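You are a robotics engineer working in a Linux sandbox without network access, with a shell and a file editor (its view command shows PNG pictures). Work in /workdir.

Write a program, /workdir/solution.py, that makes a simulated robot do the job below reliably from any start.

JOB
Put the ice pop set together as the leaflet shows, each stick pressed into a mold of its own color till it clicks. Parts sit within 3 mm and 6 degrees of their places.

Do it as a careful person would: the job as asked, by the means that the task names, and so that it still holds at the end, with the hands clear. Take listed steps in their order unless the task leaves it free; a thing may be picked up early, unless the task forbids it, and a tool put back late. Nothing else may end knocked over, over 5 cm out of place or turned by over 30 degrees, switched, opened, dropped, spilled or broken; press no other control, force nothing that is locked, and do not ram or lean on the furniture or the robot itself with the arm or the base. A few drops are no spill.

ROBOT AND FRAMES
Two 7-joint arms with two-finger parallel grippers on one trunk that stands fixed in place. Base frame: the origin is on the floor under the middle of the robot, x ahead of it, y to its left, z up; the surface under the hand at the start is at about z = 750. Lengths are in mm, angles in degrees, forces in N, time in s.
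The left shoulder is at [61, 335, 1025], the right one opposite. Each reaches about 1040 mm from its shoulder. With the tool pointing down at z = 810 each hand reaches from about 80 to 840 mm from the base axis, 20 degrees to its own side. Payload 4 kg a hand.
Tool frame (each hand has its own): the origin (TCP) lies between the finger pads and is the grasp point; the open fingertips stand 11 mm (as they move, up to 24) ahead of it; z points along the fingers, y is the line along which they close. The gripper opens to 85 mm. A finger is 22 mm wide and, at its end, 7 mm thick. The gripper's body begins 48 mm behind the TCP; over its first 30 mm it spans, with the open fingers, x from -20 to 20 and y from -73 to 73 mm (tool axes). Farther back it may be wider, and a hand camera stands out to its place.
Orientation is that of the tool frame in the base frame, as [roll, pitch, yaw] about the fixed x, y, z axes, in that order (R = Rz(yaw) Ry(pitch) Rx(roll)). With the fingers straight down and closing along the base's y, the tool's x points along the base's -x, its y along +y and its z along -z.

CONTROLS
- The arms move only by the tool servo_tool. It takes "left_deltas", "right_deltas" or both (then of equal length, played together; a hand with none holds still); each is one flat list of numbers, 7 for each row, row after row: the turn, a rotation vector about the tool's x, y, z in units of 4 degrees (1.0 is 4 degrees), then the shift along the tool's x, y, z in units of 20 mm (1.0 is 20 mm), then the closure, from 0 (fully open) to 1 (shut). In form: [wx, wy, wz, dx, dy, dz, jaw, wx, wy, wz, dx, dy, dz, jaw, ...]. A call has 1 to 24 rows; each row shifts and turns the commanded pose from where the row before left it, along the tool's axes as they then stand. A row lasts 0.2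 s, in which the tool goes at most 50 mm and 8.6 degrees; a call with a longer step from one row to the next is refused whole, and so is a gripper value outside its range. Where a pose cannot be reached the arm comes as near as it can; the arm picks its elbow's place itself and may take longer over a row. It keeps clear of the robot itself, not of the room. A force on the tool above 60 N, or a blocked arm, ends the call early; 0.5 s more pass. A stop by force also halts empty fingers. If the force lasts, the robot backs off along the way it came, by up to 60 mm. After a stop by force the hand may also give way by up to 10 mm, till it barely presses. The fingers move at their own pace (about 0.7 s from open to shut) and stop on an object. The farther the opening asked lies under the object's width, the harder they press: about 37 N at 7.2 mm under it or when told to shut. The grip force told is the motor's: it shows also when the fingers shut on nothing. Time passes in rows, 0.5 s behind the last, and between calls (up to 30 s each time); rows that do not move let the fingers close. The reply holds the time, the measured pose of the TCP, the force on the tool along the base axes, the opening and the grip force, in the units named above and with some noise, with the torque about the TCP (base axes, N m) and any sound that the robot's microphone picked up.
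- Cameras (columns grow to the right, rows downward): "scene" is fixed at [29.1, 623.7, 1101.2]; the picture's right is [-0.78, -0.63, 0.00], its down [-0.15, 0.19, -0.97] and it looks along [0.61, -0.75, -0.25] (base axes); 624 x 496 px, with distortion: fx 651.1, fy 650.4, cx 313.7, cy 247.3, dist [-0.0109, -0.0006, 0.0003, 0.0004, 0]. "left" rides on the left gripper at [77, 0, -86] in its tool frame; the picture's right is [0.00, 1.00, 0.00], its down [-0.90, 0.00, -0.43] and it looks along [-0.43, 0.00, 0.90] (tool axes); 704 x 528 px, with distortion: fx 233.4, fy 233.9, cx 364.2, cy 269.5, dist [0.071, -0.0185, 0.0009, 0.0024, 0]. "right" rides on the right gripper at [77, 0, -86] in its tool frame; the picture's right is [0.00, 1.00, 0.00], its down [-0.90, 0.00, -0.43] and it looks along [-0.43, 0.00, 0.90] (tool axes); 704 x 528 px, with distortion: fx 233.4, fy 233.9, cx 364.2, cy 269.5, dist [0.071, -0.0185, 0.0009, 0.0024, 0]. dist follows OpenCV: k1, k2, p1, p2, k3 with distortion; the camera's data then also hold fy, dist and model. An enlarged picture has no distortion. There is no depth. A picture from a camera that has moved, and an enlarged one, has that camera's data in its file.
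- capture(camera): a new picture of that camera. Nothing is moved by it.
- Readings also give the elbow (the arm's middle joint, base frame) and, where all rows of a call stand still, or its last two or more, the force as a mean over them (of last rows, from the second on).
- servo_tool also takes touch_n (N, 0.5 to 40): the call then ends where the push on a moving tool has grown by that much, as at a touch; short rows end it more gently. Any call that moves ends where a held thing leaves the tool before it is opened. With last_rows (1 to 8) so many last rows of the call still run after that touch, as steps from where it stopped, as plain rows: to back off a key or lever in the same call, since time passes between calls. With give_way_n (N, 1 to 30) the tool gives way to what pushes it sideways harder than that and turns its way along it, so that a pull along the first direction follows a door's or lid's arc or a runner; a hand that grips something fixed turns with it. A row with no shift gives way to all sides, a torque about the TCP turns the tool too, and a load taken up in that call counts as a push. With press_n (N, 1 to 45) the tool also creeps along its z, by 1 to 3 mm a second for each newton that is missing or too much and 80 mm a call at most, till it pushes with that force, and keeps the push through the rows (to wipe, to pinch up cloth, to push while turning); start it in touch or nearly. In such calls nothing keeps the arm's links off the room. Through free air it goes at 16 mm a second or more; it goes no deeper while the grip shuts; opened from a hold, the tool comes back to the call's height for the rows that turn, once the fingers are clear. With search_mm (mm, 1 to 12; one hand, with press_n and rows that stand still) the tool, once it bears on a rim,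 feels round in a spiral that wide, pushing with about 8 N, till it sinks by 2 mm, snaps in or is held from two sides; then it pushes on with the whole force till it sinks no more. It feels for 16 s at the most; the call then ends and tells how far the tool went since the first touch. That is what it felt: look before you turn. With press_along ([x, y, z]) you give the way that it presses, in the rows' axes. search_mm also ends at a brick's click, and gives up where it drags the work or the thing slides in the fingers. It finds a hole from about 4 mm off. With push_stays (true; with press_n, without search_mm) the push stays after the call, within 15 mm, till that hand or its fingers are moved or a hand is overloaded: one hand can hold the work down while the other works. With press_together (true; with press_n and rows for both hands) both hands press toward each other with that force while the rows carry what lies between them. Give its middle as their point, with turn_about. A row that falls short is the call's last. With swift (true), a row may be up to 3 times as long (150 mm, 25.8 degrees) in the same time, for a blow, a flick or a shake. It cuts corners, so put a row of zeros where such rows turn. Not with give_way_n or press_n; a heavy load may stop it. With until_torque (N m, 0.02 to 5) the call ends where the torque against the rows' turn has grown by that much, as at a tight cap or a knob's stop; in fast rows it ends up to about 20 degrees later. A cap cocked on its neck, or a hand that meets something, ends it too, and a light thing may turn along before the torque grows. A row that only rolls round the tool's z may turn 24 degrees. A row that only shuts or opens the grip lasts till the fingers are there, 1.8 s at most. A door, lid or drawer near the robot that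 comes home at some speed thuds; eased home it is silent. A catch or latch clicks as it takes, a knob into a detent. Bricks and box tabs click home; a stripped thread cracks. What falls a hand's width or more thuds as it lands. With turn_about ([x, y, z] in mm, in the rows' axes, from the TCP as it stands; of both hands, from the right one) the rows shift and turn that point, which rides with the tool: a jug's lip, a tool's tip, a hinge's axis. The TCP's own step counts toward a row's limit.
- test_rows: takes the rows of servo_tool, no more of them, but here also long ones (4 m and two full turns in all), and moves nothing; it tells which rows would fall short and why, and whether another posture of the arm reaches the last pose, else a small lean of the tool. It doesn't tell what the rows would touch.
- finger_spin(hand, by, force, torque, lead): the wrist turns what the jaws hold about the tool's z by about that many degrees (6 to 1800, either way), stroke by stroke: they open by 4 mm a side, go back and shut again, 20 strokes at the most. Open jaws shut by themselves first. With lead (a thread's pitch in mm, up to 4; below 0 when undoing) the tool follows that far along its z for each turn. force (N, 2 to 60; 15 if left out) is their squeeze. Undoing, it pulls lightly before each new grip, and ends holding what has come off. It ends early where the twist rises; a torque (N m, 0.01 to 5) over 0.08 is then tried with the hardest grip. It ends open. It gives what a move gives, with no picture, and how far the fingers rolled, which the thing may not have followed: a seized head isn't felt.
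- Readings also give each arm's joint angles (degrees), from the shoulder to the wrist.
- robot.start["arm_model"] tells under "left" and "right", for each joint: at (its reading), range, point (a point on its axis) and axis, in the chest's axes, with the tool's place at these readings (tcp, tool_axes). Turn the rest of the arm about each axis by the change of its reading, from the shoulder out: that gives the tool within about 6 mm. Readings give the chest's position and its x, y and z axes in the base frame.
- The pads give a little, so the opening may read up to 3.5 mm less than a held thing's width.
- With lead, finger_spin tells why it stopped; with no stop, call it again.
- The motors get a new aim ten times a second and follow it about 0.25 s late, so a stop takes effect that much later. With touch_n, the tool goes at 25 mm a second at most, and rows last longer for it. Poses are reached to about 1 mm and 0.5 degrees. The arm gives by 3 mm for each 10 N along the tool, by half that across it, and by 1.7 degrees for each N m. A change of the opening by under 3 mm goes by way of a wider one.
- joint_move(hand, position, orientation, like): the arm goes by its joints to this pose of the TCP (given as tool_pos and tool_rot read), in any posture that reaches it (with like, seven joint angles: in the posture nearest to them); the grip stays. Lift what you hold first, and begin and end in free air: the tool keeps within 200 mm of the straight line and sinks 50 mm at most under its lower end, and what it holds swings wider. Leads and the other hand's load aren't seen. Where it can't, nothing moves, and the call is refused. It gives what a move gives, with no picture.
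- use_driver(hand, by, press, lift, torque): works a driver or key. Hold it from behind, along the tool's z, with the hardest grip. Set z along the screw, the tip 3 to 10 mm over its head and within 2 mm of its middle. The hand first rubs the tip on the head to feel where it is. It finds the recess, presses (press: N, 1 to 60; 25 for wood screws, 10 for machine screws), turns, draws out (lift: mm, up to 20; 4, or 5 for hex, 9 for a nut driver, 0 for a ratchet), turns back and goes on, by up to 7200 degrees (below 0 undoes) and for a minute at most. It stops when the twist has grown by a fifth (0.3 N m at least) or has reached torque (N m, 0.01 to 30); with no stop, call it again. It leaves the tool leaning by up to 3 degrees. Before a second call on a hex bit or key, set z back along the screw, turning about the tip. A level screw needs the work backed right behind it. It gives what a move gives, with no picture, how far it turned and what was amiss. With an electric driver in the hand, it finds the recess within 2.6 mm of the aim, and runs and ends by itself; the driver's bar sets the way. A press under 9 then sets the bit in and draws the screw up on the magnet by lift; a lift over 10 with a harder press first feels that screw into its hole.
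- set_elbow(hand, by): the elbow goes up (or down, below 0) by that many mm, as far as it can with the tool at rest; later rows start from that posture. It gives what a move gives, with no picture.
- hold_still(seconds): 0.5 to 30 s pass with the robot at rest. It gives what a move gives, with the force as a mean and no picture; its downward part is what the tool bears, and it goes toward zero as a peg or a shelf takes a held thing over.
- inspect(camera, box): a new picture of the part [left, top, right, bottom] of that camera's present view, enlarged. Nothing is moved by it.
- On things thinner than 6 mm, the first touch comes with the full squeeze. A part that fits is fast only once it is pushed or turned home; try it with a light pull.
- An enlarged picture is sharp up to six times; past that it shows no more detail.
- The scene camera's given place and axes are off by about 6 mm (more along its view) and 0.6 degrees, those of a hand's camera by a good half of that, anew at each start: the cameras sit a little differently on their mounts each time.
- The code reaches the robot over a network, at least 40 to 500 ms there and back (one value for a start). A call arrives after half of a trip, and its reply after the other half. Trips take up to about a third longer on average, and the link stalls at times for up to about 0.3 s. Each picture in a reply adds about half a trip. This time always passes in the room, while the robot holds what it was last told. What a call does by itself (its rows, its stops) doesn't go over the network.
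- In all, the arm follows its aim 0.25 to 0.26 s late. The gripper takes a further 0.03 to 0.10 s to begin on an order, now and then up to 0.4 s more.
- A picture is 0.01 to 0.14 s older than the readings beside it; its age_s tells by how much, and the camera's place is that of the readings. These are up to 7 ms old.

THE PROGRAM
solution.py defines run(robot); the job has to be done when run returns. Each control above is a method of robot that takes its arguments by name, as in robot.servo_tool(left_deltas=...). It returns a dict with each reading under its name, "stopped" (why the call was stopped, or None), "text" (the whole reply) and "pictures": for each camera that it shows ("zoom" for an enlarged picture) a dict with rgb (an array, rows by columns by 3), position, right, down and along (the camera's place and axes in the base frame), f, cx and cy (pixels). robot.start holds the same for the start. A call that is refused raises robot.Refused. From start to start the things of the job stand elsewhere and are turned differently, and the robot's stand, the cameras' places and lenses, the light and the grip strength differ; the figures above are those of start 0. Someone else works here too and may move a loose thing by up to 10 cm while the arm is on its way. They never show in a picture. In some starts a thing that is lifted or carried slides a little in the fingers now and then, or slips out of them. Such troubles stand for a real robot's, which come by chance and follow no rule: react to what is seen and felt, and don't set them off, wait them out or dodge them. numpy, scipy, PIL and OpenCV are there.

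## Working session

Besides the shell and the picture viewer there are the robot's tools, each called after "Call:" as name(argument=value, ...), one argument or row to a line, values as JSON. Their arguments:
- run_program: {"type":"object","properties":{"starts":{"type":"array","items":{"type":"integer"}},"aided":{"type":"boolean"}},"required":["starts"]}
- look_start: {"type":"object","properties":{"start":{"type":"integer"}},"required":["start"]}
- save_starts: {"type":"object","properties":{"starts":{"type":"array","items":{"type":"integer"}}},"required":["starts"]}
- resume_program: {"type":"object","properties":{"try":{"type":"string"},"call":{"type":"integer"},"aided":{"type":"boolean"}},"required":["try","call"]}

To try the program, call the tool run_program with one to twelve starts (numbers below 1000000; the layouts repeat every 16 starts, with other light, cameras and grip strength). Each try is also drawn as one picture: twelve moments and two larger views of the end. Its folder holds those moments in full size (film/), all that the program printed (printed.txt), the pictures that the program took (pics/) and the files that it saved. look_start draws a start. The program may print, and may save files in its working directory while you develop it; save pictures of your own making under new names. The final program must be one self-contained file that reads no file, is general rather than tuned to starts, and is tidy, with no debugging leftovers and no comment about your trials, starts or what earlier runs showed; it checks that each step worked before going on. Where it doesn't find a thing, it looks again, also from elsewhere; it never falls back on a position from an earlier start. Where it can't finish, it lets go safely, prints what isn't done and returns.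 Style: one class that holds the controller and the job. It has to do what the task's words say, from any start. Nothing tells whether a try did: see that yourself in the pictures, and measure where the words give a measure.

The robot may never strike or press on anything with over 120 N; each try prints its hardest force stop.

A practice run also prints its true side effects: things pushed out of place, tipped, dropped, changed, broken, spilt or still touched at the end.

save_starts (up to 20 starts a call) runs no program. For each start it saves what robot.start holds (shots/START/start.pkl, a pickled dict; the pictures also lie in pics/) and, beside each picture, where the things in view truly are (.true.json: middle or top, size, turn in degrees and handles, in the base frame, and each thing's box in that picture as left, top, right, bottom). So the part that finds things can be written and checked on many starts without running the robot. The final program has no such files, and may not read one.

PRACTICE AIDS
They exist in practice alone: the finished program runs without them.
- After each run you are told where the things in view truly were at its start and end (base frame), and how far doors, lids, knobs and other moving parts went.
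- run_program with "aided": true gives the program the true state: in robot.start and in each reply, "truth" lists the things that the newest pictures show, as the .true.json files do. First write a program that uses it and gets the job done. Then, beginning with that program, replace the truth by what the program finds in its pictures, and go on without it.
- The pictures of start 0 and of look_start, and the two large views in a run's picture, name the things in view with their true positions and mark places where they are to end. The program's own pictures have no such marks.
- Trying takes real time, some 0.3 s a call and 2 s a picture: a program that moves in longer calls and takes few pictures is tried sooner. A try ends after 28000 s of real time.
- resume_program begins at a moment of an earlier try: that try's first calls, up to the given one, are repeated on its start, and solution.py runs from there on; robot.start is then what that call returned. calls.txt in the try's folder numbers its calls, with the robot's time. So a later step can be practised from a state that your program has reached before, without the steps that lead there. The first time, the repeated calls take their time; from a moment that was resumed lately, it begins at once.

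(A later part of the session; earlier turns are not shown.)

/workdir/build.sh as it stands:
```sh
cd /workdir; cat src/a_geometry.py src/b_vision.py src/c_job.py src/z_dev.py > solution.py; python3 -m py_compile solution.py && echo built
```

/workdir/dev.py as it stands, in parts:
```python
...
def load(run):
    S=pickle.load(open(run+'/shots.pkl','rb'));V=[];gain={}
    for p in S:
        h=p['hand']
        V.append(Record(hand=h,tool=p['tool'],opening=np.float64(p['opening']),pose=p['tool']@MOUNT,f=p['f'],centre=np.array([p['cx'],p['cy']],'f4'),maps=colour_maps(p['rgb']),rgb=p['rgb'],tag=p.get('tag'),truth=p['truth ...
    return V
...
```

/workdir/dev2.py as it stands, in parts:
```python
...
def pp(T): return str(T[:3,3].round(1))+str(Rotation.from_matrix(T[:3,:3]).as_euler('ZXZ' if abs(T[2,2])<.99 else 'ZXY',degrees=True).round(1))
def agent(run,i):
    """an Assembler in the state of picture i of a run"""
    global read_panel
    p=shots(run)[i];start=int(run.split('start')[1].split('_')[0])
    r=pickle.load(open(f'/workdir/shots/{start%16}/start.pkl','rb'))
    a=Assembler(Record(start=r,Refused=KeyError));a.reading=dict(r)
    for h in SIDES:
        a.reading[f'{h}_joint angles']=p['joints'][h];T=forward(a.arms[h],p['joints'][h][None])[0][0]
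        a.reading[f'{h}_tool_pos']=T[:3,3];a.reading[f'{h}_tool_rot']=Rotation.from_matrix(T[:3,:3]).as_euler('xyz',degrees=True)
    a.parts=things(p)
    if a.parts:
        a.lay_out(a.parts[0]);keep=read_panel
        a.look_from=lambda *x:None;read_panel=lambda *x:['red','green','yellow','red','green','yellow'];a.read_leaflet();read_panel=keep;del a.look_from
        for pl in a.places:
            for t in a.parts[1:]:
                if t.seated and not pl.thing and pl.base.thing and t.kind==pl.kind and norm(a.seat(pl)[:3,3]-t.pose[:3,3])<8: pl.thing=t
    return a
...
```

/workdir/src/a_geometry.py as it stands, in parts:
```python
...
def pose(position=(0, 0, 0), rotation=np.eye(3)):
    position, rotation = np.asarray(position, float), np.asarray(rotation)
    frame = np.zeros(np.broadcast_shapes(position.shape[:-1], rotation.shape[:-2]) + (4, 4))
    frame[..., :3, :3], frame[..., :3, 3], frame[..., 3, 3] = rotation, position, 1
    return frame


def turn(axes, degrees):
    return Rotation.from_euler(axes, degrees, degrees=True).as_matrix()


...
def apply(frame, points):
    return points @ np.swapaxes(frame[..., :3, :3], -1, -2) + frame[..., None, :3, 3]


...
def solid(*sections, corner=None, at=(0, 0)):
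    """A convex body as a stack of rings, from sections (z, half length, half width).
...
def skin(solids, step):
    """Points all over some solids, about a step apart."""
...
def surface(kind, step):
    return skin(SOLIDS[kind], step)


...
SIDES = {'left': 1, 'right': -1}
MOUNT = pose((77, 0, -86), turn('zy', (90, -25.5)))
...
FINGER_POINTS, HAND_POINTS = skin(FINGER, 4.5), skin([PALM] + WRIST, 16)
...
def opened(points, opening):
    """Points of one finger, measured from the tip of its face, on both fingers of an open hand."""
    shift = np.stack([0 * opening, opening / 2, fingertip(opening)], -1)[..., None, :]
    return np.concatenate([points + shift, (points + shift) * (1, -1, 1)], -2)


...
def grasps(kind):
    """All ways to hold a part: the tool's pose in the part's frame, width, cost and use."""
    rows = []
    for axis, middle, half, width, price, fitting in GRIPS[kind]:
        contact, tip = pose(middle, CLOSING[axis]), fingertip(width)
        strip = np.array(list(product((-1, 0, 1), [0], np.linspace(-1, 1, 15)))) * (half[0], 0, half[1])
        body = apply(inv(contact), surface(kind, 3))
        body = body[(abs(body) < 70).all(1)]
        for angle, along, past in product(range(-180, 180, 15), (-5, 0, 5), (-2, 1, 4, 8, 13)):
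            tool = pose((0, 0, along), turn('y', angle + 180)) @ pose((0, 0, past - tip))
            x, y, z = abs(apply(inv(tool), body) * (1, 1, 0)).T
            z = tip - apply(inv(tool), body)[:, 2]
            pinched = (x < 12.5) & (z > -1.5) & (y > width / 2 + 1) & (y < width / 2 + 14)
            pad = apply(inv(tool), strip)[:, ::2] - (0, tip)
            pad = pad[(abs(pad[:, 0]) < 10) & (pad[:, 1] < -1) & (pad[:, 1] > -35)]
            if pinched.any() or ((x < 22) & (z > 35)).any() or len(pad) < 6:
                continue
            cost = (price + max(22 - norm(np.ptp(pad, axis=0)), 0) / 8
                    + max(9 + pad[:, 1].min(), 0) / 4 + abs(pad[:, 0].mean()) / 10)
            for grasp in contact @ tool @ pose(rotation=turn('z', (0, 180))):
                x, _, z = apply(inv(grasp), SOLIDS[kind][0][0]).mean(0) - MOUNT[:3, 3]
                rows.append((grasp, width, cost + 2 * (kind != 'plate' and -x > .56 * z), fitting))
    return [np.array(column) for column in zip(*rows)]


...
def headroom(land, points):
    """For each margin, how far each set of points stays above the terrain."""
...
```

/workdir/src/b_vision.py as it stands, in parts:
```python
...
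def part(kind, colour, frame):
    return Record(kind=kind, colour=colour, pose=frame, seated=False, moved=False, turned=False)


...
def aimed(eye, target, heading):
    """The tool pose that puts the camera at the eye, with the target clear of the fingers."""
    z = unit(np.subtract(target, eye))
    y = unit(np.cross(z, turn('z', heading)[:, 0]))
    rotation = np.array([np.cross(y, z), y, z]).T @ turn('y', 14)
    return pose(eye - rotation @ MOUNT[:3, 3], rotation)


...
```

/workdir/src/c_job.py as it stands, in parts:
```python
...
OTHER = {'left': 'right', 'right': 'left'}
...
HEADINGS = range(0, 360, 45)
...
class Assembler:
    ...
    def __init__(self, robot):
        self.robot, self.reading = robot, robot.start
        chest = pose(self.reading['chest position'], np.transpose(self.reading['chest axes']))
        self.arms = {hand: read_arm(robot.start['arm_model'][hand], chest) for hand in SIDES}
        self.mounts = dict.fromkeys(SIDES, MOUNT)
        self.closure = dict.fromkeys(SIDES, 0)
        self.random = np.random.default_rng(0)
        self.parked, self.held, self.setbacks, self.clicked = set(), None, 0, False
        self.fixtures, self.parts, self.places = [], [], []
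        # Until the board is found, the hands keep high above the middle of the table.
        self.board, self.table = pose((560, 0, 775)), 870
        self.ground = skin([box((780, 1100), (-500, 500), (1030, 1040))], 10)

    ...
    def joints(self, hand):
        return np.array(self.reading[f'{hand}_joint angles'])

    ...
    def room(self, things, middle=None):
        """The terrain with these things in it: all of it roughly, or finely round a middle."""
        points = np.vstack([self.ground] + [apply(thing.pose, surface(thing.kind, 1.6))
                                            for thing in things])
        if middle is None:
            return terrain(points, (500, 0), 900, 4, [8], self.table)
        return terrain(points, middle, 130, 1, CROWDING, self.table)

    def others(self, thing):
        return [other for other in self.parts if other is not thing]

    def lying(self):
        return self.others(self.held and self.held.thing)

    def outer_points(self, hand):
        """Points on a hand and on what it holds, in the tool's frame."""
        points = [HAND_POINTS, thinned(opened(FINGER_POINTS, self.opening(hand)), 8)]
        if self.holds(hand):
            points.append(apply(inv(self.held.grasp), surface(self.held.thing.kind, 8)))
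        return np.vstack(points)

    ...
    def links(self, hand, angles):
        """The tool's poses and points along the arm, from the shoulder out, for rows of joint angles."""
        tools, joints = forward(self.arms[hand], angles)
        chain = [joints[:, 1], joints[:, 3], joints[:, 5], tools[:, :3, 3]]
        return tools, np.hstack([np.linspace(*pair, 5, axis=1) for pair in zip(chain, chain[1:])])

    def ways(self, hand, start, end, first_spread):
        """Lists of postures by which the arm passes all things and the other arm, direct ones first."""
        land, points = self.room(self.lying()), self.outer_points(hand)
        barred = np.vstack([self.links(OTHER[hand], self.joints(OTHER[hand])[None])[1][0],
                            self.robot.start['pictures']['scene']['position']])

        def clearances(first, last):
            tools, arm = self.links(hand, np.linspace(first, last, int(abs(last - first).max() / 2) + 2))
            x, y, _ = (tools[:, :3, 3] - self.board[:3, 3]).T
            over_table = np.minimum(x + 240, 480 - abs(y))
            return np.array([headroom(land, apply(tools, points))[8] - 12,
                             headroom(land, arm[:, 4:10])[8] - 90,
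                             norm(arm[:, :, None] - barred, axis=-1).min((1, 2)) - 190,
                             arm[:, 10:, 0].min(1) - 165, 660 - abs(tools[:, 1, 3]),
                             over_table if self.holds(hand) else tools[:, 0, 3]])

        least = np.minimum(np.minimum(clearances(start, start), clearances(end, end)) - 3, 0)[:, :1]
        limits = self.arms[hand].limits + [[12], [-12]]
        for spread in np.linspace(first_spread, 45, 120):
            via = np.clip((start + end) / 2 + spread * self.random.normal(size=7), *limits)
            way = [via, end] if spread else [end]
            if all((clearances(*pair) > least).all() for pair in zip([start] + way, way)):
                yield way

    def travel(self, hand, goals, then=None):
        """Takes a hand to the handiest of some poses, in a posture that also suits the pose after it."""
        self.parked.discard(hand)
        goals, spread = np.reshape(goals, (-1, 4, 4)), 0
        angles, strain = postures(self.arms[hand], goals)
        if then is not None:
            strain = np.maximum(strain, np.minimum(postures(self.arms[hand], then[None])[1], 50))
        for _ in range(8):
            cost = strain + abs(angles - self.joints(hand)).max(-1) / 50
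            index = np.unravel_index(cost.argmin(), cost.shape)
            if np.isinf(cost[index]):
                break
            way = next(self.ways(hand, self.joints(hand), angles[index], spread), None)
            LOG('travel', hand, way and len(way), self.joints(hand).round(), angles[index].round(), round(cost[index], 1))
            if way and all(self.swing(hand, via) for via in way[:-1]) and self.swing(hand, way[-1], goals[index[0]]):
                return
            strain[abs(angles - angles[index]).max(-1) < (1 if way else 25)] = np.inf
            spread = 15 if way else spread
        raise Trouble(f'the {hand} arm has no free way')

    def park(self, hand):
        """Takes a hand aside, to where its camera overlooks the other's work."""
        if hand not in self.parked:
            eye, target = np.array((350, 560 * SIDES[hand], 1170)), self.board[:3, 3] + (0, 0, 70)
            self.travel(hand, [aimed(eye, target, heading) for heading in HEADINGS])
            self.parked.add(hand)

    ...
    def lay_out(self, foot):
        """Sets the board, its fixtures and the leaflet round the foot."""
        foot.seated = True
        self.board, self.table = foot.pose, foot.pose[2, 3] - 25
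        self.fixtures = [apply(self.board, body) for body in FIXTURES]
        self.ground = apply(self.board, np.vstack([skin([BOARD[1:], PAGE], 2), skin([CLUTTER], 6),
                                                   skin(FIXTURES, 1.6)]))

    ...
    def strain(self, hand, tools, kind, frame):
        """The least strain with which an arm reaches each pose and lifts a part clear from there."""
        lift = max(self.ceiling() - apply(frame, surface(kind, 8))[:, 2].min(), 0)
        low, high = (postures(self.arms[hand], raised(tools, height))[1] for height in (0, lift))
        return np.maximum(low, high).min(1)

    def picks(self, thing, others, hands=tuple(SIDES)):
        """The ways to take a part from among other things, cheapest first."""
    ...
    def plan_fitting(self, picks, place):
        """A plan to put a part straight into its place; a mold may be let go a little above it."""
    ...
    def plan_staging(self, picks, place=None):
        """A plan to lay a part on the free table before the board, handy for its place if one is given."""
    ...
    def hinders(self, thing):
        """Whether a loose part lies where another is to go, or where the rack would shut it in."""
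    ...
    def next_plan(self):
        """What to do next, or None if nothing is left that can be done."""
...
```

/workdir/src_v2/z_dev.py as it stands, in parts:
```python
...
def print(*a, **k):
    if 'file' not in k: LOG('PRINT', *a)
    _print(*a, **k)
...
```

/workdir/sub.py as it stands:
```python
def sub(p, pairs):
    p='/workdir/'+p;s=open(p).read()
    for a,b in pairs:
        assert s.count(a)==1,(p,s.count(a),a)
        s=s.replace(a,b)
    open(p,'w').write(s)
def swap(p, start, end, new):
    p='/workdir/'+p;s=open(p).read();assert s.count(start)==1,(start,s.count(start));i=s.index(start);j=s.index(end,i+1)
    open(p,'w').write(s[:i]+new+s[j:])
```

```bash
cd /workdir; cat > t13.py <<'E'
from dev2 import *
a=agent('013_start22',7)
hand='left'
start=np.array([-105.,38,-50,104,-35,87,86]); a.reading['left_joint angles']=start
a.reading['right_joint angles']=np.array([-63.,5,0,102,-44,96,-11])
a.reading['left_gripper_width']=85
a.lay_out(part('foot','white',pose((588,-70,775),turn('z',-90))))
print(a.robot.start['pictures']['scene']['position'])
land, points = a.room(a.lying()), a.outer_points(hand)
barred = np.vstack([a.links(OTHER[hand], a.joints(OTHER[hand])[None])[1][0], a.robot.start['pictures']['scene']['position']])
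def clearances(first, last):
    tools, arm = a.links(hand, np.linspace(first, last, 12))
    print(tools[:,:3,3].T); print(arm[:,5].T)
    return np.array([headroom(land, apply(tools, points))[8] - 12,
                     headroom(land, arm[:, 4:10])[8] - 90,
                     norm(arm[:, :, None] - barred, axis=-1).min((1, 2)) - 190,
                     arm[:, 10:, 0].min(1) - 165, 660 - abs(tools[:, 1, 3])])
print(clearances(start,np.array([24.,41,-14,70,11,52,91])))
print(a.arms['left'].limits)
E
python3 t13.py; grep -h 'travel left' runs/013_start1[678]/log.txt | head -12; head -8 runs/013_start23/log.txt
```

```text
[ 173.4 -833.3 1276. ]
[[ 339.2  370.   400.9  432.5  465.   498.3  531.6  563.7  592.   613.7  625.   621.9]
 [ 483.   466.7  447.6  425.3  398.8  366.7  327.4  279.2  220.7  151.3   71.   -18.8]
 [1086.9 1053.1 1021.3  992.2  966.8  945.7  929.7  919.4  915.3  917.8  927.1  943.3]]
[[ -13.7   37.7   90.8  143.2  192.8  237.4  275.1  304.1  323.1  331.3  328.   313.3]
 [ 574.6  586.2  587.1  577.   556.3  525.8  486.4  440.   388.2  333.4  277.6  223.4]
 [1359.3 1357.9 1356.5 1355.1 1353.7 1352.3 1350.8 1349.3 1347.8 1346.3 1344.8 1343.3]]
[[276.5 186.9 172.7 192.5 176.2 159.3 136.  108.  106.8 104.6 109.7 121.1]
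 [341.8 343.2 345.1 277.6 280.9 284.9 359.7 365.4 338.  345.5 354.  379.6]
 [471.  472.1 473.2 474.2 475.2 476.1 476.8 477.3 477.7 477.8 410.6 320.4]
 [ 24.1  94.3 163.8 230.2 290.9 333.3 366.6 398.7 427.  429.7 412.2 377.7]
 [177.  193.3 212.4 234.7 261.2 293.3 332.6 380.8 439.3 508.7 589.  641.2]]
[[-175. -126. -175.    2. -175. -117. -175.]
 [ 175.  126.  175.  145.  175.  117.  175.]]
5 #0 travel left 1 [ -5.  30. -41.  75.  20.  82. 144.] [ -4.  43. -27.  50.  -4.  87. 121.] 0.7
7 #1 travel left 1 [ -4.  44. -27.  49.  -3.  87. 121.] [-13.  10. -45.  94.   6.  59. 146.] 1.1
10 #2 travel left 1 [-12.  11. -43.  93.   7.  59. 146.] [-86.  29. -20. 106. -44.  98. 100.] 2.7
42 #8 travel left 1 [-85.  29. -18. 105. -44.  98. 100.] [ 31.  39. -15.  73.  14.  51.  82.] 2.4
49 #9 travel left 1 [ 30.  40. -17.  73.  16.  51.  81.] [39. 50. -0. 50.  0. 71. 52.] 0.7
51 #10 travel left 1 [38. 50. -2. 50.  2. 72. 51.] [ 51.  41.  15.  78.  -9.  43. -27.] 1.8
56 #12 travel left 1 [ 51.  41.  14.  78.  -8.  43. -27.] [ 51.  34.  17. 107.  19. -20.  43.] 1.7
64 #13 travel left 1 [ 51.  34.  18. 107.  20. -20.  42.] [ 36.   1.  -0. 123.   2.  29.  55.] 1.4
67 #14 travel left 1 [ 38.   1.   2. 124.   2.  29.  55.] [23. 32. -0. 75. -8. 63. 24.] 1.0
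70 #15 travel left 1 [24. 32.  0. 75. -8. 63. 25.] [ -1.  25.  -0.  88. -16.  60.  52.] 0.6
73 #16 travel left 1 [ -2.  25.  -2.  89. -15.  59.  52.] [ -2.   1.  -0. 118. -19.  50. 148.] 2.0
79 #17 travel left 1 [ -6.   1.  -4. 117. -19.  50. 148.] [-87.  11. -46. 119. -28.  55. 153.] 2.6
0 #0 travel right 1 [  1.  34. -39.  73.  21.  81. 141.] [-86.  29. -20. 106. -44.  98. 100.] 2.9
5 #0 travel left 1 [-24.  28. -50.  80.  21.  82. 154.] [  1.  41. -13.  50. -13.  87. 126.] 0.8
8 #1 travel left 1 [  1.  42. -15.  50. -12.  87. 126.] [-13.  10. -45.  94.   6.  59. 146.] 1.0
11 #2 travel left 1 [-12.  11. -44.  92.   7.  59. 146.] [-86.  29. -20. 106. -44.  98. 100.] 2.7
17 #2 travel right 1 [-85.  29. -18. 105. -44.  98. 100.] [-13.  10. -45.  94.   6.  59. 146.] 1.6
22 #3 travel right 1 [-13.  12. -45.  92.   8.  59. 145.] [  1.  41. -13.  50. -13.  87. 126.] 0.9
25 #4 white plate [699.  33. 776.] 0.98
25 #4 white plate [699.  96. 776.] 0.56
```

Call:
save_starts(
  starts=[22,21,19,20,26,28,30,31],
)

```text
shots/22: start.pkl, pics/000_scene.true.json, pics/000_right.true.json, pics/000_left.true.json
shots/21: start.pkl, pics/000_scene.true.json, pics/000_right.true.json, pics/000_left.true.json
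shots/19: start.pkl, pics/000_scene.true.json, pics/000_right.true.json, pics/000_left.true.json
shots/20: start.pkl, pics/000_scene.true.json, pics/000_right.true.json, pics/000_left.true.json
shots/26: start.pkl, pics/000_scene.true.json, pics/000_right.true.json, pics/000_left.true.json
shots/28: start.pkl, pics/000_scene.true.json, pics/000_right.true.json, pics/000_left.true.json
shots/30: start.pkl, pics/000_scene.true.json, pics/000_right.true.json, pics/000_left.true.json
shots/31: start.pkl, pics/000_scene.true.json, pics/000_right.true.json, pics/000_left.true.json
```

```bash
cd /workdir; python3 - <<'E'
import pickle,glob,numpy as np
for s in sorted(int(x.split('/')[1]) for x in glob.glob('shots/*/start.pkl')):
    r=pickle.load(open(f'shots/{s}/start.pkl','rb'));print(s,np.round(r['pictures']['scene']['position']),np.round(r['chest position']),r['left_tool_pos'],r['right_tool_pos'])
E
sed -i 's/start%16}/start if glob.glob(f"\/workdir\/shots\/{start}") else start%16}/' dev2.py; grep -n 'start.pkl' dev2.py
```

```text
0 [  29.  624. 1101.] [  -0.    0. 1025.] [433.8, 152.0, 1096.9] [473.7, -266.3, 1027.9]
1 [ 188. -820. 1211.] [  -0.    0. 1025.] [464.0, 283.1, 1028.0] [497.1, -219.8, 1052.2]
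2 [ 262. -825. 1237.] [  -0.    0. 1025.] [484.7, 245.6, 1019.8] [511.9, -182.2, 999.4]
3 [  185. -1196.  1251.] [  -0.   -0. 1025.] [484.9, 245.5, 1045.2] [525.2, -140.2, 1014.6]
4 [   7.  804. 1208.] [   0.   -0. 1025.] [493.3, 227.4, 1008.3] [506.2, -197.6, 1027.5]
5 [ 164. -744. 1256.] [  -0.    0. 1025.] [459.8, 289.6, 1082.7] [447.1, -108.2, 1074.3]
6 [ 173. -833. 1276.] [   0.    0. 1025.] [492.2, 230.6, 1030.4] [492.0, -231.2, 1054.3]
7 [  71.  825. 1163.] [   0.   -0. 1025.] [470.5, 272.8, 1092.9] [453.7, -73.9, 1042.7]
8 [ 181. -766. 1195.] [  -0.   -0. 1025.] [477.9, 258.6, 1056.6] [523.5, -144.5, 1001.3]
9 [ 378. -867. 1282.] [   0.    0. 1025.] [488.4, 239.0, 1033.6] [502.8, -205.9, 1015.1]
10 [  92. -819. 1122.] [   0.   -0. 1025.] [482.6, 249.8, 1076.6] [434.5, -150.9, 1102.3]
11 [ 230.  911. 1319.] [   0.    0. 1025.] [518.3, 273.1, 1012.0] [513.1, -178.5, 1047.7]
12 [ 303. 1016. 1188.] [   0.    0. 1025.] [465.1, 281.1, 1091.0] [507.5, -194.3, 1039.2]
13 [ 138. -919. 1274.] [   0.    0. 1025.] [528.8, 124.5, 1008.8] [418.9, -189.5, 1082.1]
14 [ 320. -929. 1172.] [   0.    0. 1025.] [301.4, 578.9, 1077.8] [420.4, -186.9, 1082.0]
15 [ 195.  841. 1242.] [   0.    0. 1025.] [400.0, 227.0, 1105.2] [511.6, -182.9, 1043.5]
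19 [ 292.  892. 1187.] [  -0.   -0. 1025.] [416.6, 194.4, 1084.9] [447.3, -106.7, 1043.5]
20 [ -25. 1171. 1306.] [  -0.    0. 1025.] [488.7, 237.7, 1013.5] [438.0, -140.5, 1055.4]
21 [  40. 1203. 1380.] [   0.   -0. 1025.] [471.0, 270.8, 1046.4] [529.7, -120.5, 1018.4]
22 [ 345.  796. 1194.] [  -0.    0. 1025.] [494.2, 226.2, 1014.8] [402.2, -222.7, 1096.2]
26 [   95. -1174.  1269.] [  -0.   -0. 1025.] [493.4, 227.6, 1062.4] [505.1, -200.2, 1019.3]
28 [  14.  886. 1256.] [   0.   -0. 1025.] [460.0, 289.4, 1055.6] [443.5, -121.9, 1088.9]
30 [  77. -713. 1250.] [   0.   -0. 1025.] [502.9, 206.2, 1053.1] [411.7, -204.7, 1107.2]
31 [ 358. -895. 1304.] [  -0.    0. 1025.] [473.8, 266.0, 1054.8] [445.0, -115.2, 1049.0]
40:    r=pickle.load(open(f'/workdir/shots/{start if glob.glob(f"/workdir/shots/{start}") else start%16}/start.pkl','rb'))
```

```bash
cd /workdir; python3 t13.py
```

```text
[ 344.6  796.  1194.2]
[[ 339.1  369.9  400.8  432.4  464.8  498.1  531.5  563.6  591.9  613.6  624.9  621.8]
 [ 483.   466.6  447.6  425.3  398.8  366.7  327.3  279.1  220.7  151.3   71.   -18.9]
 [1086.8 1053.  1021.2  992.2  966.7  945.7  929.7  919.4  915.3  917.8  927.1  943.3]]
[[ -13.8   37.6   90.6  143.1  192.7  237.3  274.9  304.   323.   331.1  327.9  313.2]
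 [ 574.5  586.2  587.1  577.   556.3  525.8  486.5  440.   388.3  333.4  277.7  223.5]
 [1359.2 1357.9 1356.5 1355.1 1353.6 1352.2 1350.7 1349.3 1347.8 1346.3 1344.8 1343.2]]
[[276.4 186.8 172.6 192.4 176.1 159.3 135.9 108.  106.7 104.6 109.6 121.1]
 [341.8 343.1 345.  277.6 280.8 284.8 359.6 365.3 337.9 345.5 354.  379.5]
 [-23.  -78.3 -92.4 -47.   16.4  81.5 141.4 196.8 246.1 284.6 322.1 320.3]
 [ 24.   94.3 163.8 230.1 290.8 333.1 366.5 398.6 426.9 429.6 412.2 377.6]
 [177.  193.4 212.4 234.7 261.2 293.3 332.7 380.9 439.3 508.7 589.  641.1]]
[[-175. -126. -175.    2. -175. -117. -175.]
 [ 175.  126.  175.  145.  175.  117.  175.]]
```

```bash
cd /workdir; for r in runs/01[123]_*; do echo $r $(grep -c REFUSED $r/log.txt) $(grep -c 'travel .* None' $r/log.txt) $(grep -c 'travel .* 2 \[' $r/log.txt) $(grep -c 'leant' $r/log.txt) $(grep -c PRINT $r/log.txt) $(grep END $r/log.txt); done; ls runs/013_start22 runs/013_start22/film
```

```text
runs/011_start0 0 0 6 0 2 972 #134 END wall 1555 cpu 121 MB 237
runs/011_start1 3 0 4 0 1 904 #117 END wall 1604 cpu 102 MB 239
runs/011_start2 7 0 4 0 2 962 #130 END wall 1542 cpu 110 MB 238
runs/011_start4 0 0 0 0 2 24 #4 END wall 38 cpu 4 MB 151
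runs/011_start5 3 0 8 0 7 1237 #166 END wall 1969 cpu 141 MB 240
runs/011_start6 6 0 6 0 2 1126 #136 END wall 1700 cpu 120 MB 233
runs/011_start8 4 0 7 14 6 1322 #185 END wall 2121 cpu 159 MB 240
runs/011_start9 3 0 5 0 1 1157 #129 END wall 1852 cpu 135 MB 238
runs/012_start10 5 0 0 0 1 925 #121 END wall 1703 cpu 130 MB 228
runs/012_start11 4 0 2 0 3 1414 #159 END wall 2628 cpu 187 MB 231
runs/012_start12 9 0 7 0 2 1096 #131 END wall 1957 cpu 134 MB 229
runs/012_start13 3 0 7 0 5 1454 #182 END wall 2706 cpu 279 MB 231
runs/012_start14 2 0 4 0 1 932 #121 END wall 1773 cpu 134 MB 230
runs/012_start15 1 0 3 0 3 1111 #149 END wall 2022 cpu 151 MB 232
runs/012_start3 6 0 3 0 1 869 #118 END wall 1587 cpu 133 MB 231
runs/012_start4 2 0 7 0 2 1095 #137 END wall 2010 cpu 159 MB 229
runs/012_start7 9 0 5 0 4 1314 #167 END wall 2432 cpu 221 MB 231
runs/013_start16 0 0 5 0 1 857 #118 END wall 1628 cpu 117 MB 242
runs/013_start17 0 0 3 0 2 1025 #131 END wall 1953 cpu 138 MB 244
runs/013_start18 1 0 3 0 4 1350 #157 END wall 2393 cpu 172 MB 239
runs/013_start21 0 0 1 0 8 3974 #328 END wall 6310 cpu 1634 MB 244
runs/013_start22 5 8 3 0 2 52 #8 END wall 117 cpu 13 MB 152
runs/013_start23 8 0 4 0 1 1094 #127 END wall 2076 cpu 132 MB 241
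runs/013_start24 1 0 4 0 3 1231 #150 END wall 2287 cpu 165 MB 243
runs/013_start25 6 0 3 0 1 1275 #133 END wall 2317 cpu 146 MB 237
runs/013_start27 1 0 10 0 1 907 #123 END wall 1749 cpu 132 MB 237
runs/013_start29 6 0 5 0 1 1212 #130 END wall 2201 cpu 152 MB 237
runs/013_start22:
calls.txt
film
film.png
log.txt
pics
printed.txt
shots.bin
solution.py

runs/013_start22/film:
00_0s.png
01_5s.png
02_11s.png
03_11s.png
04_16s.png
05_23s.png
06_31s.png
07_38s.png
08_46s.png
09_46s.png
10_52s.png
11_52s.png
```

View /workdir/runs/013_start22/film.png

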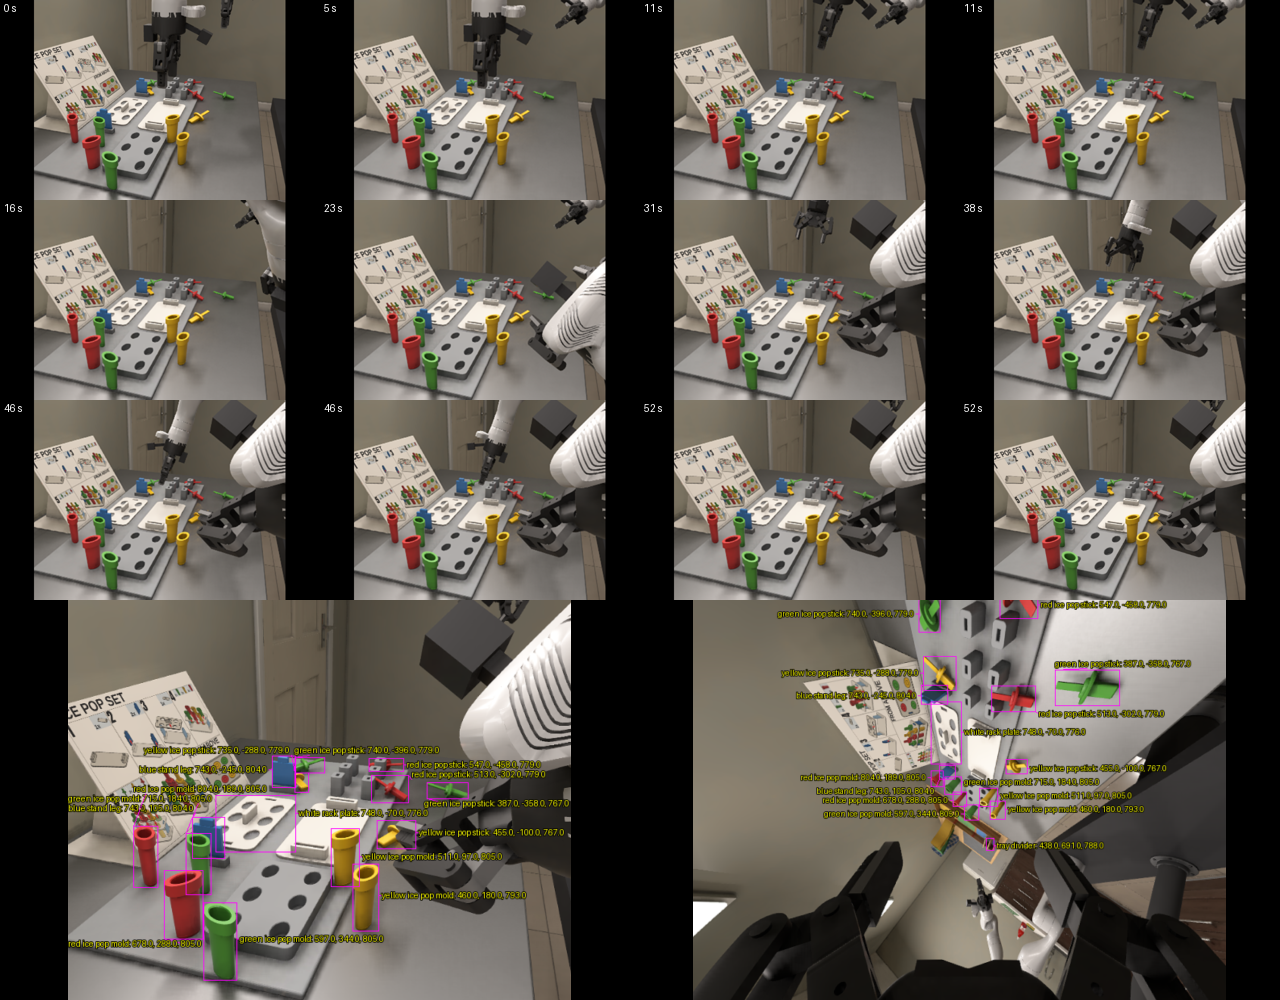

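```bash
cd /workdir; grep -h -B1 REFUSED runs/013_*/log.txt | cut -c1-170 | grep -v '^--' | head -70
```

```text
1034 #118 travel right 1 [   8.   61.   40.   28.  -27.  108. -150.] [ 61.  42.  -0. 127. 119.  85.   9.] 5.0
1034 #118 REFUSED joint_move it found no way there; nothing moved
11 #2 travel left 2 [-12.  11. -44.  92.   7.  59. 146.] [-86.  29. -20. 106. -44.  98. 100.] 2.6
14 #2 REFUSED joint_move it found no way there; nothing moved
16 #2 REFUSED joint_move it found no way there; nothing moved
16 #2 travel left 2 [-58.   9. -31. 123. -16.  84. 159.] [-98.  32. -37. 106. -40.  92.  93.] 2.3
16 #2 REFUSED joint_move it found no way there; nothing moved
19 #2 REFUSED joint_move it found no way there; nothing moved
21 #2 REFUSED joint_move it found no way there; nothing moved
157 #26 travel right 1 [  46.   50.   53.   72.  -40.   76. -149.] [  21.   37.  -51.   97. -147.  -61.  -65.] 4.6
161 #26 REFUSED joint_move it found no way there; nothing moved
161 #26 REFUSED joint_move it found no way there; nothing moved
163 #26 REFUSED joint_move it found no way there; nothing moved
163 #26 REFUSED joint_move it found no way there; nothing moved
818 #95 travel right 1 [-45.  24.  -0. 136. 132. -71. -17.] [64. 29.  0. 92. 55. 51. 83.] 3.0
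822 #95 REFUSED joint_move it found no way there; nothing moved
822 #95 REFUSED joint_move it found no way there; nothing moved
824 #95 REFUSED joint_move it found no way there; nothing moved
1001 #111 travel left 1 [ 76.  52.   0.  43.  14.  86. -92.] [ 72.  44.   0. 119. 107.  85.  16.] 3.2
1001 #111 REFUSED joint_move it found no way there; nothing moved
724 #92 travel left 1 [  85.   42.   12.   69.   21.   77. -107.] [ 67.  32.  19. 131. 124.  56.  10.] 5.0
724 #92 REFUSED joint_move it found no way there; nothing moved
466 #59 travel left 1 [  10.   39.  -19.   73. -137.  -58.  -74.] [  24.   50.  -12.   48.  -17.   67. -116.] 2.6
469 #59 REFUSED joint_move it found no way there; nothing moved
469 #59 REFUSED joint_move it found no way there; nothing moved
471 #59 REFUSED joint_move it found no way there; nothing moved
850 #93 travel left 2 [ 81.  56.   7.  41.  24.  85. -95.] [  63.   47.    0.   89.  -81.  -61. -135.] 3.5
856 #93 REFUSED joint_move it found no way there; nothing moved
956 #101 travel right 1 [  75.   18.   22.  111.   22.   64. -122.] [ 62.  34.   0. 121. 110.  65.  24.] 4.1
956 #101 REFUSED joint_move it found no way there; nothing moved
1047 #109 before grasp 0.93 [-0.   0.3  0.1 -0.5  0.4 -1.5] err [ 0.  -0.4  0.1] tilt 104/104
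1047 #109 REFUSED joint_move it found no way there; nothing moved
531 #76 travel right 1 [  63.   35.   20.   95.   24.   81. -134.] [  43.   29.  -20.  110.  -85.  -56. -129.] 3.3
535 #76 REFUSED joint_move it found no way there; nothing moved
703 #82 travel left 2 [  83.   55.   14.   43.   13.   98. -121.] [  70.   49.   -0.   84.  -88.  -65. -130.] 4.0
709 #82 REFUSED joint_move it found no way there; nothing moved
816 #90 travel left 1 [ 73.  40.  -5.  67.  18.  71. -82.] [ 75.  47.  14. 111. 110.  72.  17.] 3.1
816 #90 REFUSED joint_move it found no way there; nothing moved
1003 #106 travel right 2 [  27.   44.   33.   97.   17.   89. -140.] [  53.   14.   -0.  115. -116.  -39. -101.] 3.6
1009 #106 REFUSED joint_move it found no way there; nothing moved
1009 #106 REFUSED joint_move it found no way there; nothing moved
1012 #106 REFUSED joint_move it found no way there; nothing moved
1012 #106 REFUSED joint_move it found no way there; nothing moved
```

```bash
cd /workdir; python3 -c "
import cv2
im=cv2.imread('runs/013_start22/film.png');print(im.shape)
cv2.imwrite('v/m.png',cv2.resize(im[820:1000,880:1120],None,fx=4,fy=4,interpolation=cv2.INTER_CUBIC))"; ls runs/013_start22/pics | head -30
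```

```text
(1000, 1280, 3)
000_left.json
000_left.png
000_right.json
000_right.png
000_scene.json
000_scene.png
005_zoom.json
005_zoom.png
008_zoom.json
008_zoom.png
023_zoom.json
023_zoom.png
026_zoom.json
026_zoom.png
029_zoom.json
029_zoom.png
031_zoom.json
031_zoom.png
034_zoom.json
034_zoom.png
035_zoom.json
035_zoom.png
```

View /workdir/v/m.png

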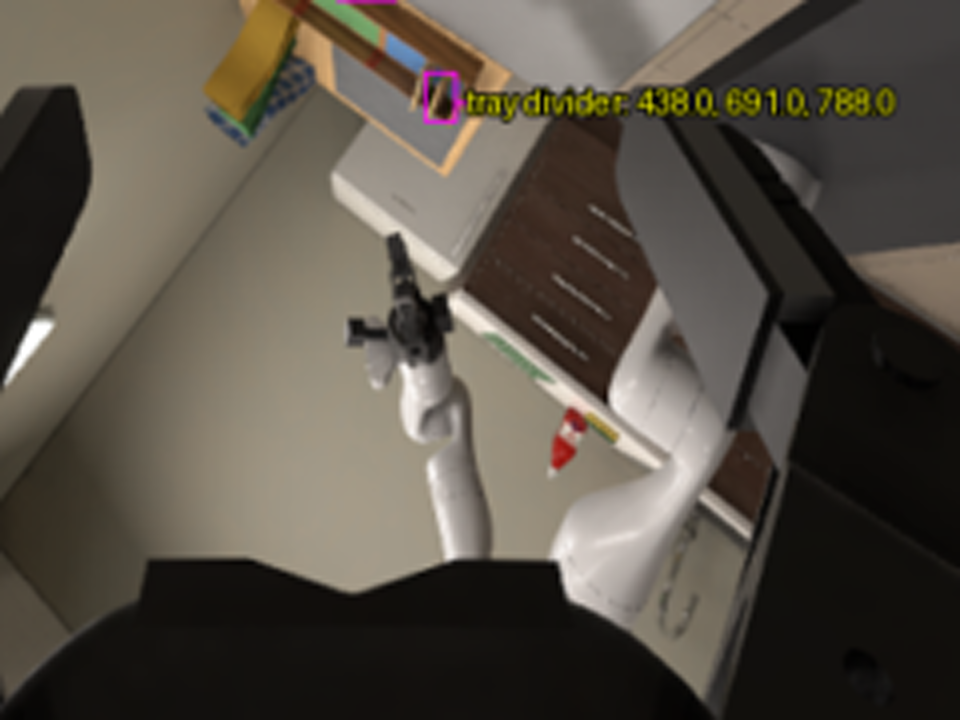

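```bash
cd /workdir; cp -r src src_v3; cat > e.py <<'E'
from sub import *
sub('src/a_geometry.py',[("""        for angle, along, past in product(range(-180, 180, 15), (-5, 0, 5), (-2, 1, 4, 8, 13)):
""","""        for angle, along, past in product(range(-180, 180, 15), (-5, 0, 5), depths):
"""),
('''width, cost and use."""
    rows = []
''','''width, cost and use."""
    # A leg that lies flat leaves room only for the corners of slanting fingers.
    rows, depths = [], (-7.5, -3.5) * (kind == 'leg') + (-2, 1, 4, 8, 13)
''')])
sub('src/c_job.py',[
("""        self.mounts = dict.fromkeys(SIDES, MOUNT)
""","""        self.scene_camera = robot.start['pictures']['scene']['position']
        self.mounts = dict.fromkeys(SIDES, MOUNT)
"""),
("""        barred = np.vstack([self.links(OTHER[hand], self.joints(OTHER[hand])[None])[1][0],
                            self.robot.start['pictures']['scene']['position']])
""","""        other_arm = self.links(OTHER[hand], self.joints(OTHER[hand])[None])[1][0]
"""),
("""                             norm(arm[:, :, None] - barred, axis=-1).min((1, 2)) - 190,
""","""                             norm(arm[:, :, None] - other_arm, axis=-1).min((1, 2)) - 190,
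                             norm(arm - self.scene_camera, axis=-1).min(1) - 150,
"""),
("def travel(self, hand, goals, then=None):","def travel(self, hand, goals, then=None, prices=0):"),
("""        for _ in range(8):
            cost = strain""","""        nearest = norm(self.links(hand, angles.reshape(-1, 7))[1] - self.scene_camera, axis=-1).min(1)
        strain += np.reshape(prices, (-1, 1)) + np.maximum(230 - nearest, 0).reshape(strain.shape) / 12
        for _ in range(8):
            cost = strain"""),
("""            eye, target = np.array((350, 560 * SIDES[hand], 1170)), self.board[:3, 3] + (0, 0, 70)
            self.travel(hand, [aimed(eye, target, heading) for heading in HEADINGS])
""","""            goals = [aimed(np.array((350, y * SIDES[hand], 1170)), self.board[:3, 3] + (0, 0, 70), heading)
                     for y, heading in product((560, 510, 450), HEADINGS)]
            self.travel(hand, goals, prices=np.repeat((0, 2, 4), len(HEADINGS)))
"""),
])
E
python3 e.py; cat > t14.py <<'E'
from dev2 import *
a=agent('013_start21',85)
leg=[t for t in a.parts if t.kind=='leg' and not t.seated][0]
print(pp(leg.pose),[ (t.kind,t.seated) for t in a.parts if t.seated])
rng=np.random.default_rng(1)
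for k in range(8):
    if k: leg.pose=pose((rng.uniform(260,400),rng.uniform(-400,450),754),turn('z',rng.uniform(0,360))@turn('x',90))
    t=time.time();keep=leg.pose
    print(pp(leg.pose))
    for j in range(3):
        p=a.next_plan();T=p.thing.pose@p.grasp;U=p.target@p.grasp
        print('  ',p.thing.kind,p.hand,p.width,'cost',round(p.cost,1),'tilt',np.degrees(np.arccos([-T[2,2],-U[2,2]])).round(),p.grasp[:3,3],p.target[:3,3].round(),'' if p.place else 'STAGE',round(time.time()-t,1))
        if p.place: break
        p.thing.pose=p.target
E
python3 t14.py
```

```text
[336.2 434.3 753.8][-79.8  90.7   1.1] [('foot', True), ('leg', np.True_)]
[336.2 434.3 753.8][-79.8  90.7   1.1]Traceback (most recent call last):
  File "/workdir/t14.py", line 11, in <module>
    p=a.next_plan();T=p.thing.pose@p.grasp;U=p.target@p.grasp
                      ^^^^^^^
AttributeError: 'NoneType' object has no attribute 'thing'
```

```bash
cd /workdir; cat > t15.py <<'E'
from dev2 import *
a=agent('013_start21',85)
leg=[t for t in a.parts if t.kind=='leg' and not t.seated][0]
print(a.table,[(p.kind,bool(p.thing)) for p in a.places][:4])
for T in (leg.pose,pose((312,430,753.8),turn('z',10)@turn('x',90))):
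  leg.pose=T
  P=a.picks(leg,a.others(leg));print(len(P))
  for p in P[:40:2]: print(p.hand,p.width,p.opening,p.fitting,round(p.cost,1),p.grasp[:3,2],p.grasp[:3,3])
g=grasps('leg');print(len(g[0]))
tools=leg.pose@g[0]
k=np.flatnonzero((tools[:,2,2]<-.45)&g[3]&(g[1]>20)&(g[0][:,2,2]<-.1))
low=apply(tools[k],opened(FINGER_POINTS,g[1][k]))[...,2].min(1)
for i,l in zip(k,low):
    if l>750: print(g[1][i],g[0][i][:3,2].round(2),g[0][i][:3,3],round(l,2),round(g[2][i],1))
E
python3 t15.py
```

```text
749.3380379646063 [('leg', True), ('leg', False), ('plate', False), ('mold', False)]
50
left 50 64 True 3.7 [-0.  -1.   0.3] [ 0.  22.4  1. ]
left 50 64 True 4.2 [-0.  -1.   0.3] [ 0.  22.4 11. ]
left 50 64 True 5.9 [-0. -1. -0.] [ 0.  20.2 12. ]
left 50 64 False 6.0 [-0. -1. -0.] [  0.   20.2 -24. ]
left 50 64 True 6.1 [-0. -1. -0.] [ 0.  20.2 17. ]
left 50 64 True 6.3 [-0.  -0.9  0.5] [ 0.  21.4  4.7]
left 50 64 True 6.3 [-0. -1. -0.] [ 0.  23.2  7. ]
left 50 64 True 6.6 [-0. -1. -0.] [ 0.  23.2 12. ]
left 50 64 True 6.9 [-0. -1. -0.] [ 0.  23.2 17. ]
left 50 64 False 6.9 [-0. -1. -0.] [  0.   23.2 -19. ]
right 70 84 False 7.5 [-0.5 -0.9  0. ] [25.  17.3 -7. ]
left 70 84 False 7.6 [-0. -1.  0.] [25.  15.5 -7. ]
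left 70 84 False 7.8 [-0. -1.  0.] [-25.   18.5  -7. ]
left 50 64 False 7.9 [-0. -1. -0.] [  0.   20.2 -29. ]
left 50 64 False 7.9 [-0.  -1.   0.3] [  0.   22.4 -35. ]
left 50 64 True 8.1 [-0. -1. -0.] [ 0.  20.2 17. ]
left 50 64 False 8.2 [-0.  -1.   0.3] [  0.   22.4 -30. ]
left 50 64 False 8.3 [-0. -1. -0.] [  0.   20.2 -19. ]
left 50 64 True 8.3 [-0. -1. -0.] [ 0.  23.2  7. ]
left 50 64 False 8.6 [-0. -1. -0.] [  0.   23.2 -29. ]
53
right 50 64 True 4.1 [-0.  -0.9 -0.5] [ 0.  21.4 19.3]
left 50 64 True 4.5 [-0.  -0.7  0.7] [ 0.  20.3 -3.3]
left 50 64 True 4.8 [-0.  -0.9  0.5] [ 0.  21.4 -0.3]
left 50 64 True 5.8 [-0.  -1.   0.3] [ 0.  22.4  1. ]
left 50 64 True 6.0 [-0.  -1.   0.3] [ 0.  22.4  6. ]
right 50 64 True 6.1 [-0.  -0.9 -0.5] [ 0.  21.4 19.3]
left 50 64 True 6.4 [-0.  -1.   0.3] [ 0.  22.4 11. ]
left 50 64 True 6.9 [-0.  -0.9 -0.5] [ 0.  21.4 19.3]
left 50 64 True 7.0 [-0.  -0.9  0.5] [ 0.  21.4 -0.3]
left 70 84 False 7.5 [-0. -1.  0.] [25.  15.5 -7. ]
left 70 84 False 7.7 [-0.5 -0.9  0. ] [25.  17.3 -7. ]
left 50 64 False 7.9 [-0. -1. -0.] [  0.   20.2 -24. ]
left 50 64 True 8.0 [-0.  -1.   0.3] [ 0.  22.4  6. ]
left 50 64 False 8.2 [-0.  -0.9  0.5] [  0.   21.4 -36.3]
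left 50 64 False 8.3 [-0.  -0.9  0.5] [  0.   21.4 -36.3]
right 50 64 False 8.4 [-0.  -0.9 -0.5] [  0.   21.4 -16.7]
left 50 64 True 8.5 [-0.  -0.9 -0.5] [ 0.  21.4 24.3]
left 50 64 False 8.6 [-0. -1. -0.] [  0.   23.2 -24. ]
left 50 64 False 8.7 [-0. -1. -0.] [  0.   23.2 -19. ]
left 50 64 False 9.0 [-0.  -1.   0.3] [  0.   22.4 -35. ]
2590
50 [-0.  -0.7 -0.7] [ 0.  20.3 27.3] 751.33 5.7
50 [-0.  -0.7 -0.7] [ 0.  20.3 27.3] 751.33 3.7
50 [-0.  -0.9 -0.5] [ 0.  21.4 19.3] 751.33 5.5
50 [-0.  -0.9 -0.5] [ 0.  21.4 19.3] 751.33 3.5
50 [-0.  -0.9 -0.5] [ 0.  20.1 18.6] 750.03 4.8
50 [-0.  -0.9 -0.5] [ 0.  20.1 18.6] 750.03 2.8
50 [-0.  -0.9 -0.5] [ 0.  21.4 24.3] 751.33 5.6
50 [-0.  -0.9 -0.5] [ 0.  21.4 24.3] 751.33 3.6
50 [-0.  -0.9 -0.5] [ 0.  20.1 23.6] 750.03 4.9
50 [-0.  -0.9 -0.5] [ 0.  20.1 23.6] 750.03 2.9
50 [-0.  -0.9 -0.5] [ 0.  20.1 28.6] 750.03 5.2
50 [-0.  -0.9 -0.5] [ 0.  20.1 28.6] 750.03 3.2
50 [-0.  -1.  -0.3] [ 0.  22.4 13. ] 752.88 5.9
50 [-0.  -1.  -0.3] [ 0.  22.4 13. ] 752.88 3.9
50 [-0.  -1.  -0.3] [ 0.  22.4 18. ] 752.88 5.5
50 [-0.  -1.  -0.3] [ 0.  22.4 18. ] 752.88 3.5
50 [-0.  -1.  -0.3] [ 0.  22.4 23. ] 752.88 5.5
50 [-0.  -1.  -0.3] [ 0.  22.4 23. ] 752.88 3.5
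24 [-0.  -0.9 -0.5] [ 0.  22.6 47.1] 750.03 6.0
24 [-0.  -0.9 -0.5] [ 0.  22.6 47.1] 750.03 4.0
```

```bash
cd /workdir; cat > e.py <<'E'
from sub import *
sub('src/a_geometry.py',[
('''    rows, depths = [], (-7.5, -3.5) * (kind == 'leg') + (-2, 1, 4, 8, 13)
''','''    slight = kind == 'leg'
    rows, depths = [], (-9, -7.5, -5, -3.5) * slight + (-2, 1, 4, 8, 13)
'''),("len(pad) < 6:","len(pad) < (3 if slight else 6):")])
E
python3 e.py; cat > t15.py <<'E'
from dev2 import *
a=agent('013_start21',85)
leg=[t for t in a.parts if t.kind=='leg' and not t.seated][0]
P=a.picks(leg,a.others(leg));print(len(P))
pl=a.places[1]
print(a.plan_fitting(P,pl));print(a.plan_staging(P));print(a.plan_staging(P,pl))
print([(t.kind,a.hinders(t)) for t in a.parts if not t.seated])
E
python3 t15.py | cut -c1-300
```

```text
90
None
None
None
[('plate', False), ('stick', False), ('mold', False), ('stick', False), ('mold', False), ('mold', False), ('mold', False), ('stick', False), ('stick', False), ('stick', False), ('stick', False), ('mold', False), ('mold', False), ('leg', False)]
```

```bash
cd /workdir; cat > t15.py <<'E'
from dev2 import *
a=agent('013_start21',85)
thing=[t for t in a.parts if t.kind=='leg' and not t.seated][0]
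self=a
others, points = self.others(thing), surface(thing.kind, 3)
spots = apply(self.board, np.array(list(product(range(-350, 351, 50), (-165, -225), [-25]))))
disc = skin([solid((2, *[norm(points, axis=1).max() + 20] * 2))], 8)
print(np.c_[spots,headroom(self.room(others), spots[:, None] + disc)[8]])
for t in a.parts: print(t.colour,t.kind,pp(t.pose))
E
python3 t15.py | cut -c1-300
```

```text
[[ 373.1  430.5  747.7  -10.6]
 [ 313.1  430.6  747.3   -0.1]
 [ 373.1  380.5  747.8  -98.7]
 [ 313.1  380.6  747.3   -0. ]
 [ 373.   330.5  747.8  -98.6]
 [ 313.   330.6  747.4  -31.8]
 [ 373.   280.5  747.9  -98.5]
 [ 313.   280.6  747.4  -31.8]
 [ 373.   230.5  747.9  -31.3]
 [ 313.   230.6  747.5  -31.7]
 [ 373.   180.5  748.   -30.9]
 [ 313.   180.6  747.5  -31. ]
 [ 373.   130.5  748.   -31.8]
 [ 313.   130.6  747.6  -32.1]
 [ 373.    80.5  748.1  -31.7]
 [ 313.    80.6  747.6  -32.2]
 [ 372.9   30.5  748.2  -31.7]
 [ 312.9   30.6  747.7  -32. ]
 [ 372.9  -19.5  748.2  -29.4]
 [ 312.9  -19.4  747.8  -31.9]
 [ 372.9  -69.5  748.3  -13.9]
 [ 312.9  -69.4  747.8  -31.8]
 [ 372.9 -119.5  748.3  -12.7]
 [ 312.9 -119.4  747.9  -31.8]
 [ 372.9 -169.5  748.4  -31.4]
 [ 312.9 -169.4  747.9  -31.8]
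 [ 372.9 -219.5  748.4  -31.3]
 [ 312.9 -219.4  748.   -31.8]
 [ 372.8 -269.5  748.5  -42.7]
 [ 312.8 -269.4  748.   -31.7]]
white foot [537.8  80.5 774.3][-90.    0.4  -0.1]
white plate [697.6  80.4 775.5][-90.    0.5  -0. ]
red stick [ 313.9 -219.3  766.8][167.2 104.9  -2.1]
red mold [615.9 255.3 805. ][85.8 -0.2 -0.1]
red stick [ 671.  -233.9  779.2][-148.5  104.8    1.5]
red mold [386.4 253.4 762.5][-104.7   86.     9.7]
yellow mold [703.1 326.1 805.3][161.2   0.1  -0.1]
yellow mold [455.3 323.  805.3][98.5  0.1 -0.3]
yellow stick [372.9  74.3 766.8][155.8 103.7  -0.9]
yellow stick [263.3 -71.6 766.7][  87.7  105.3 -179.6]
green stick [ 448.  -311.8  779.4][143.  103.9  -2.2]
green stick [ 656.4 -292.8  778.9][ 82.7 104.1   0.6]
green mold [626.2 473.4 804.9][74.9 -0.3 -0.6]
green mold [496.9 494.8 806. ][-128.5    0.4    0.2]
blue leg [537.5 188.5 809.2][-0.  -0.1 -0.4]
blue leg [336.2 434.3 753.8][-79.8  90.7   1.1]
```

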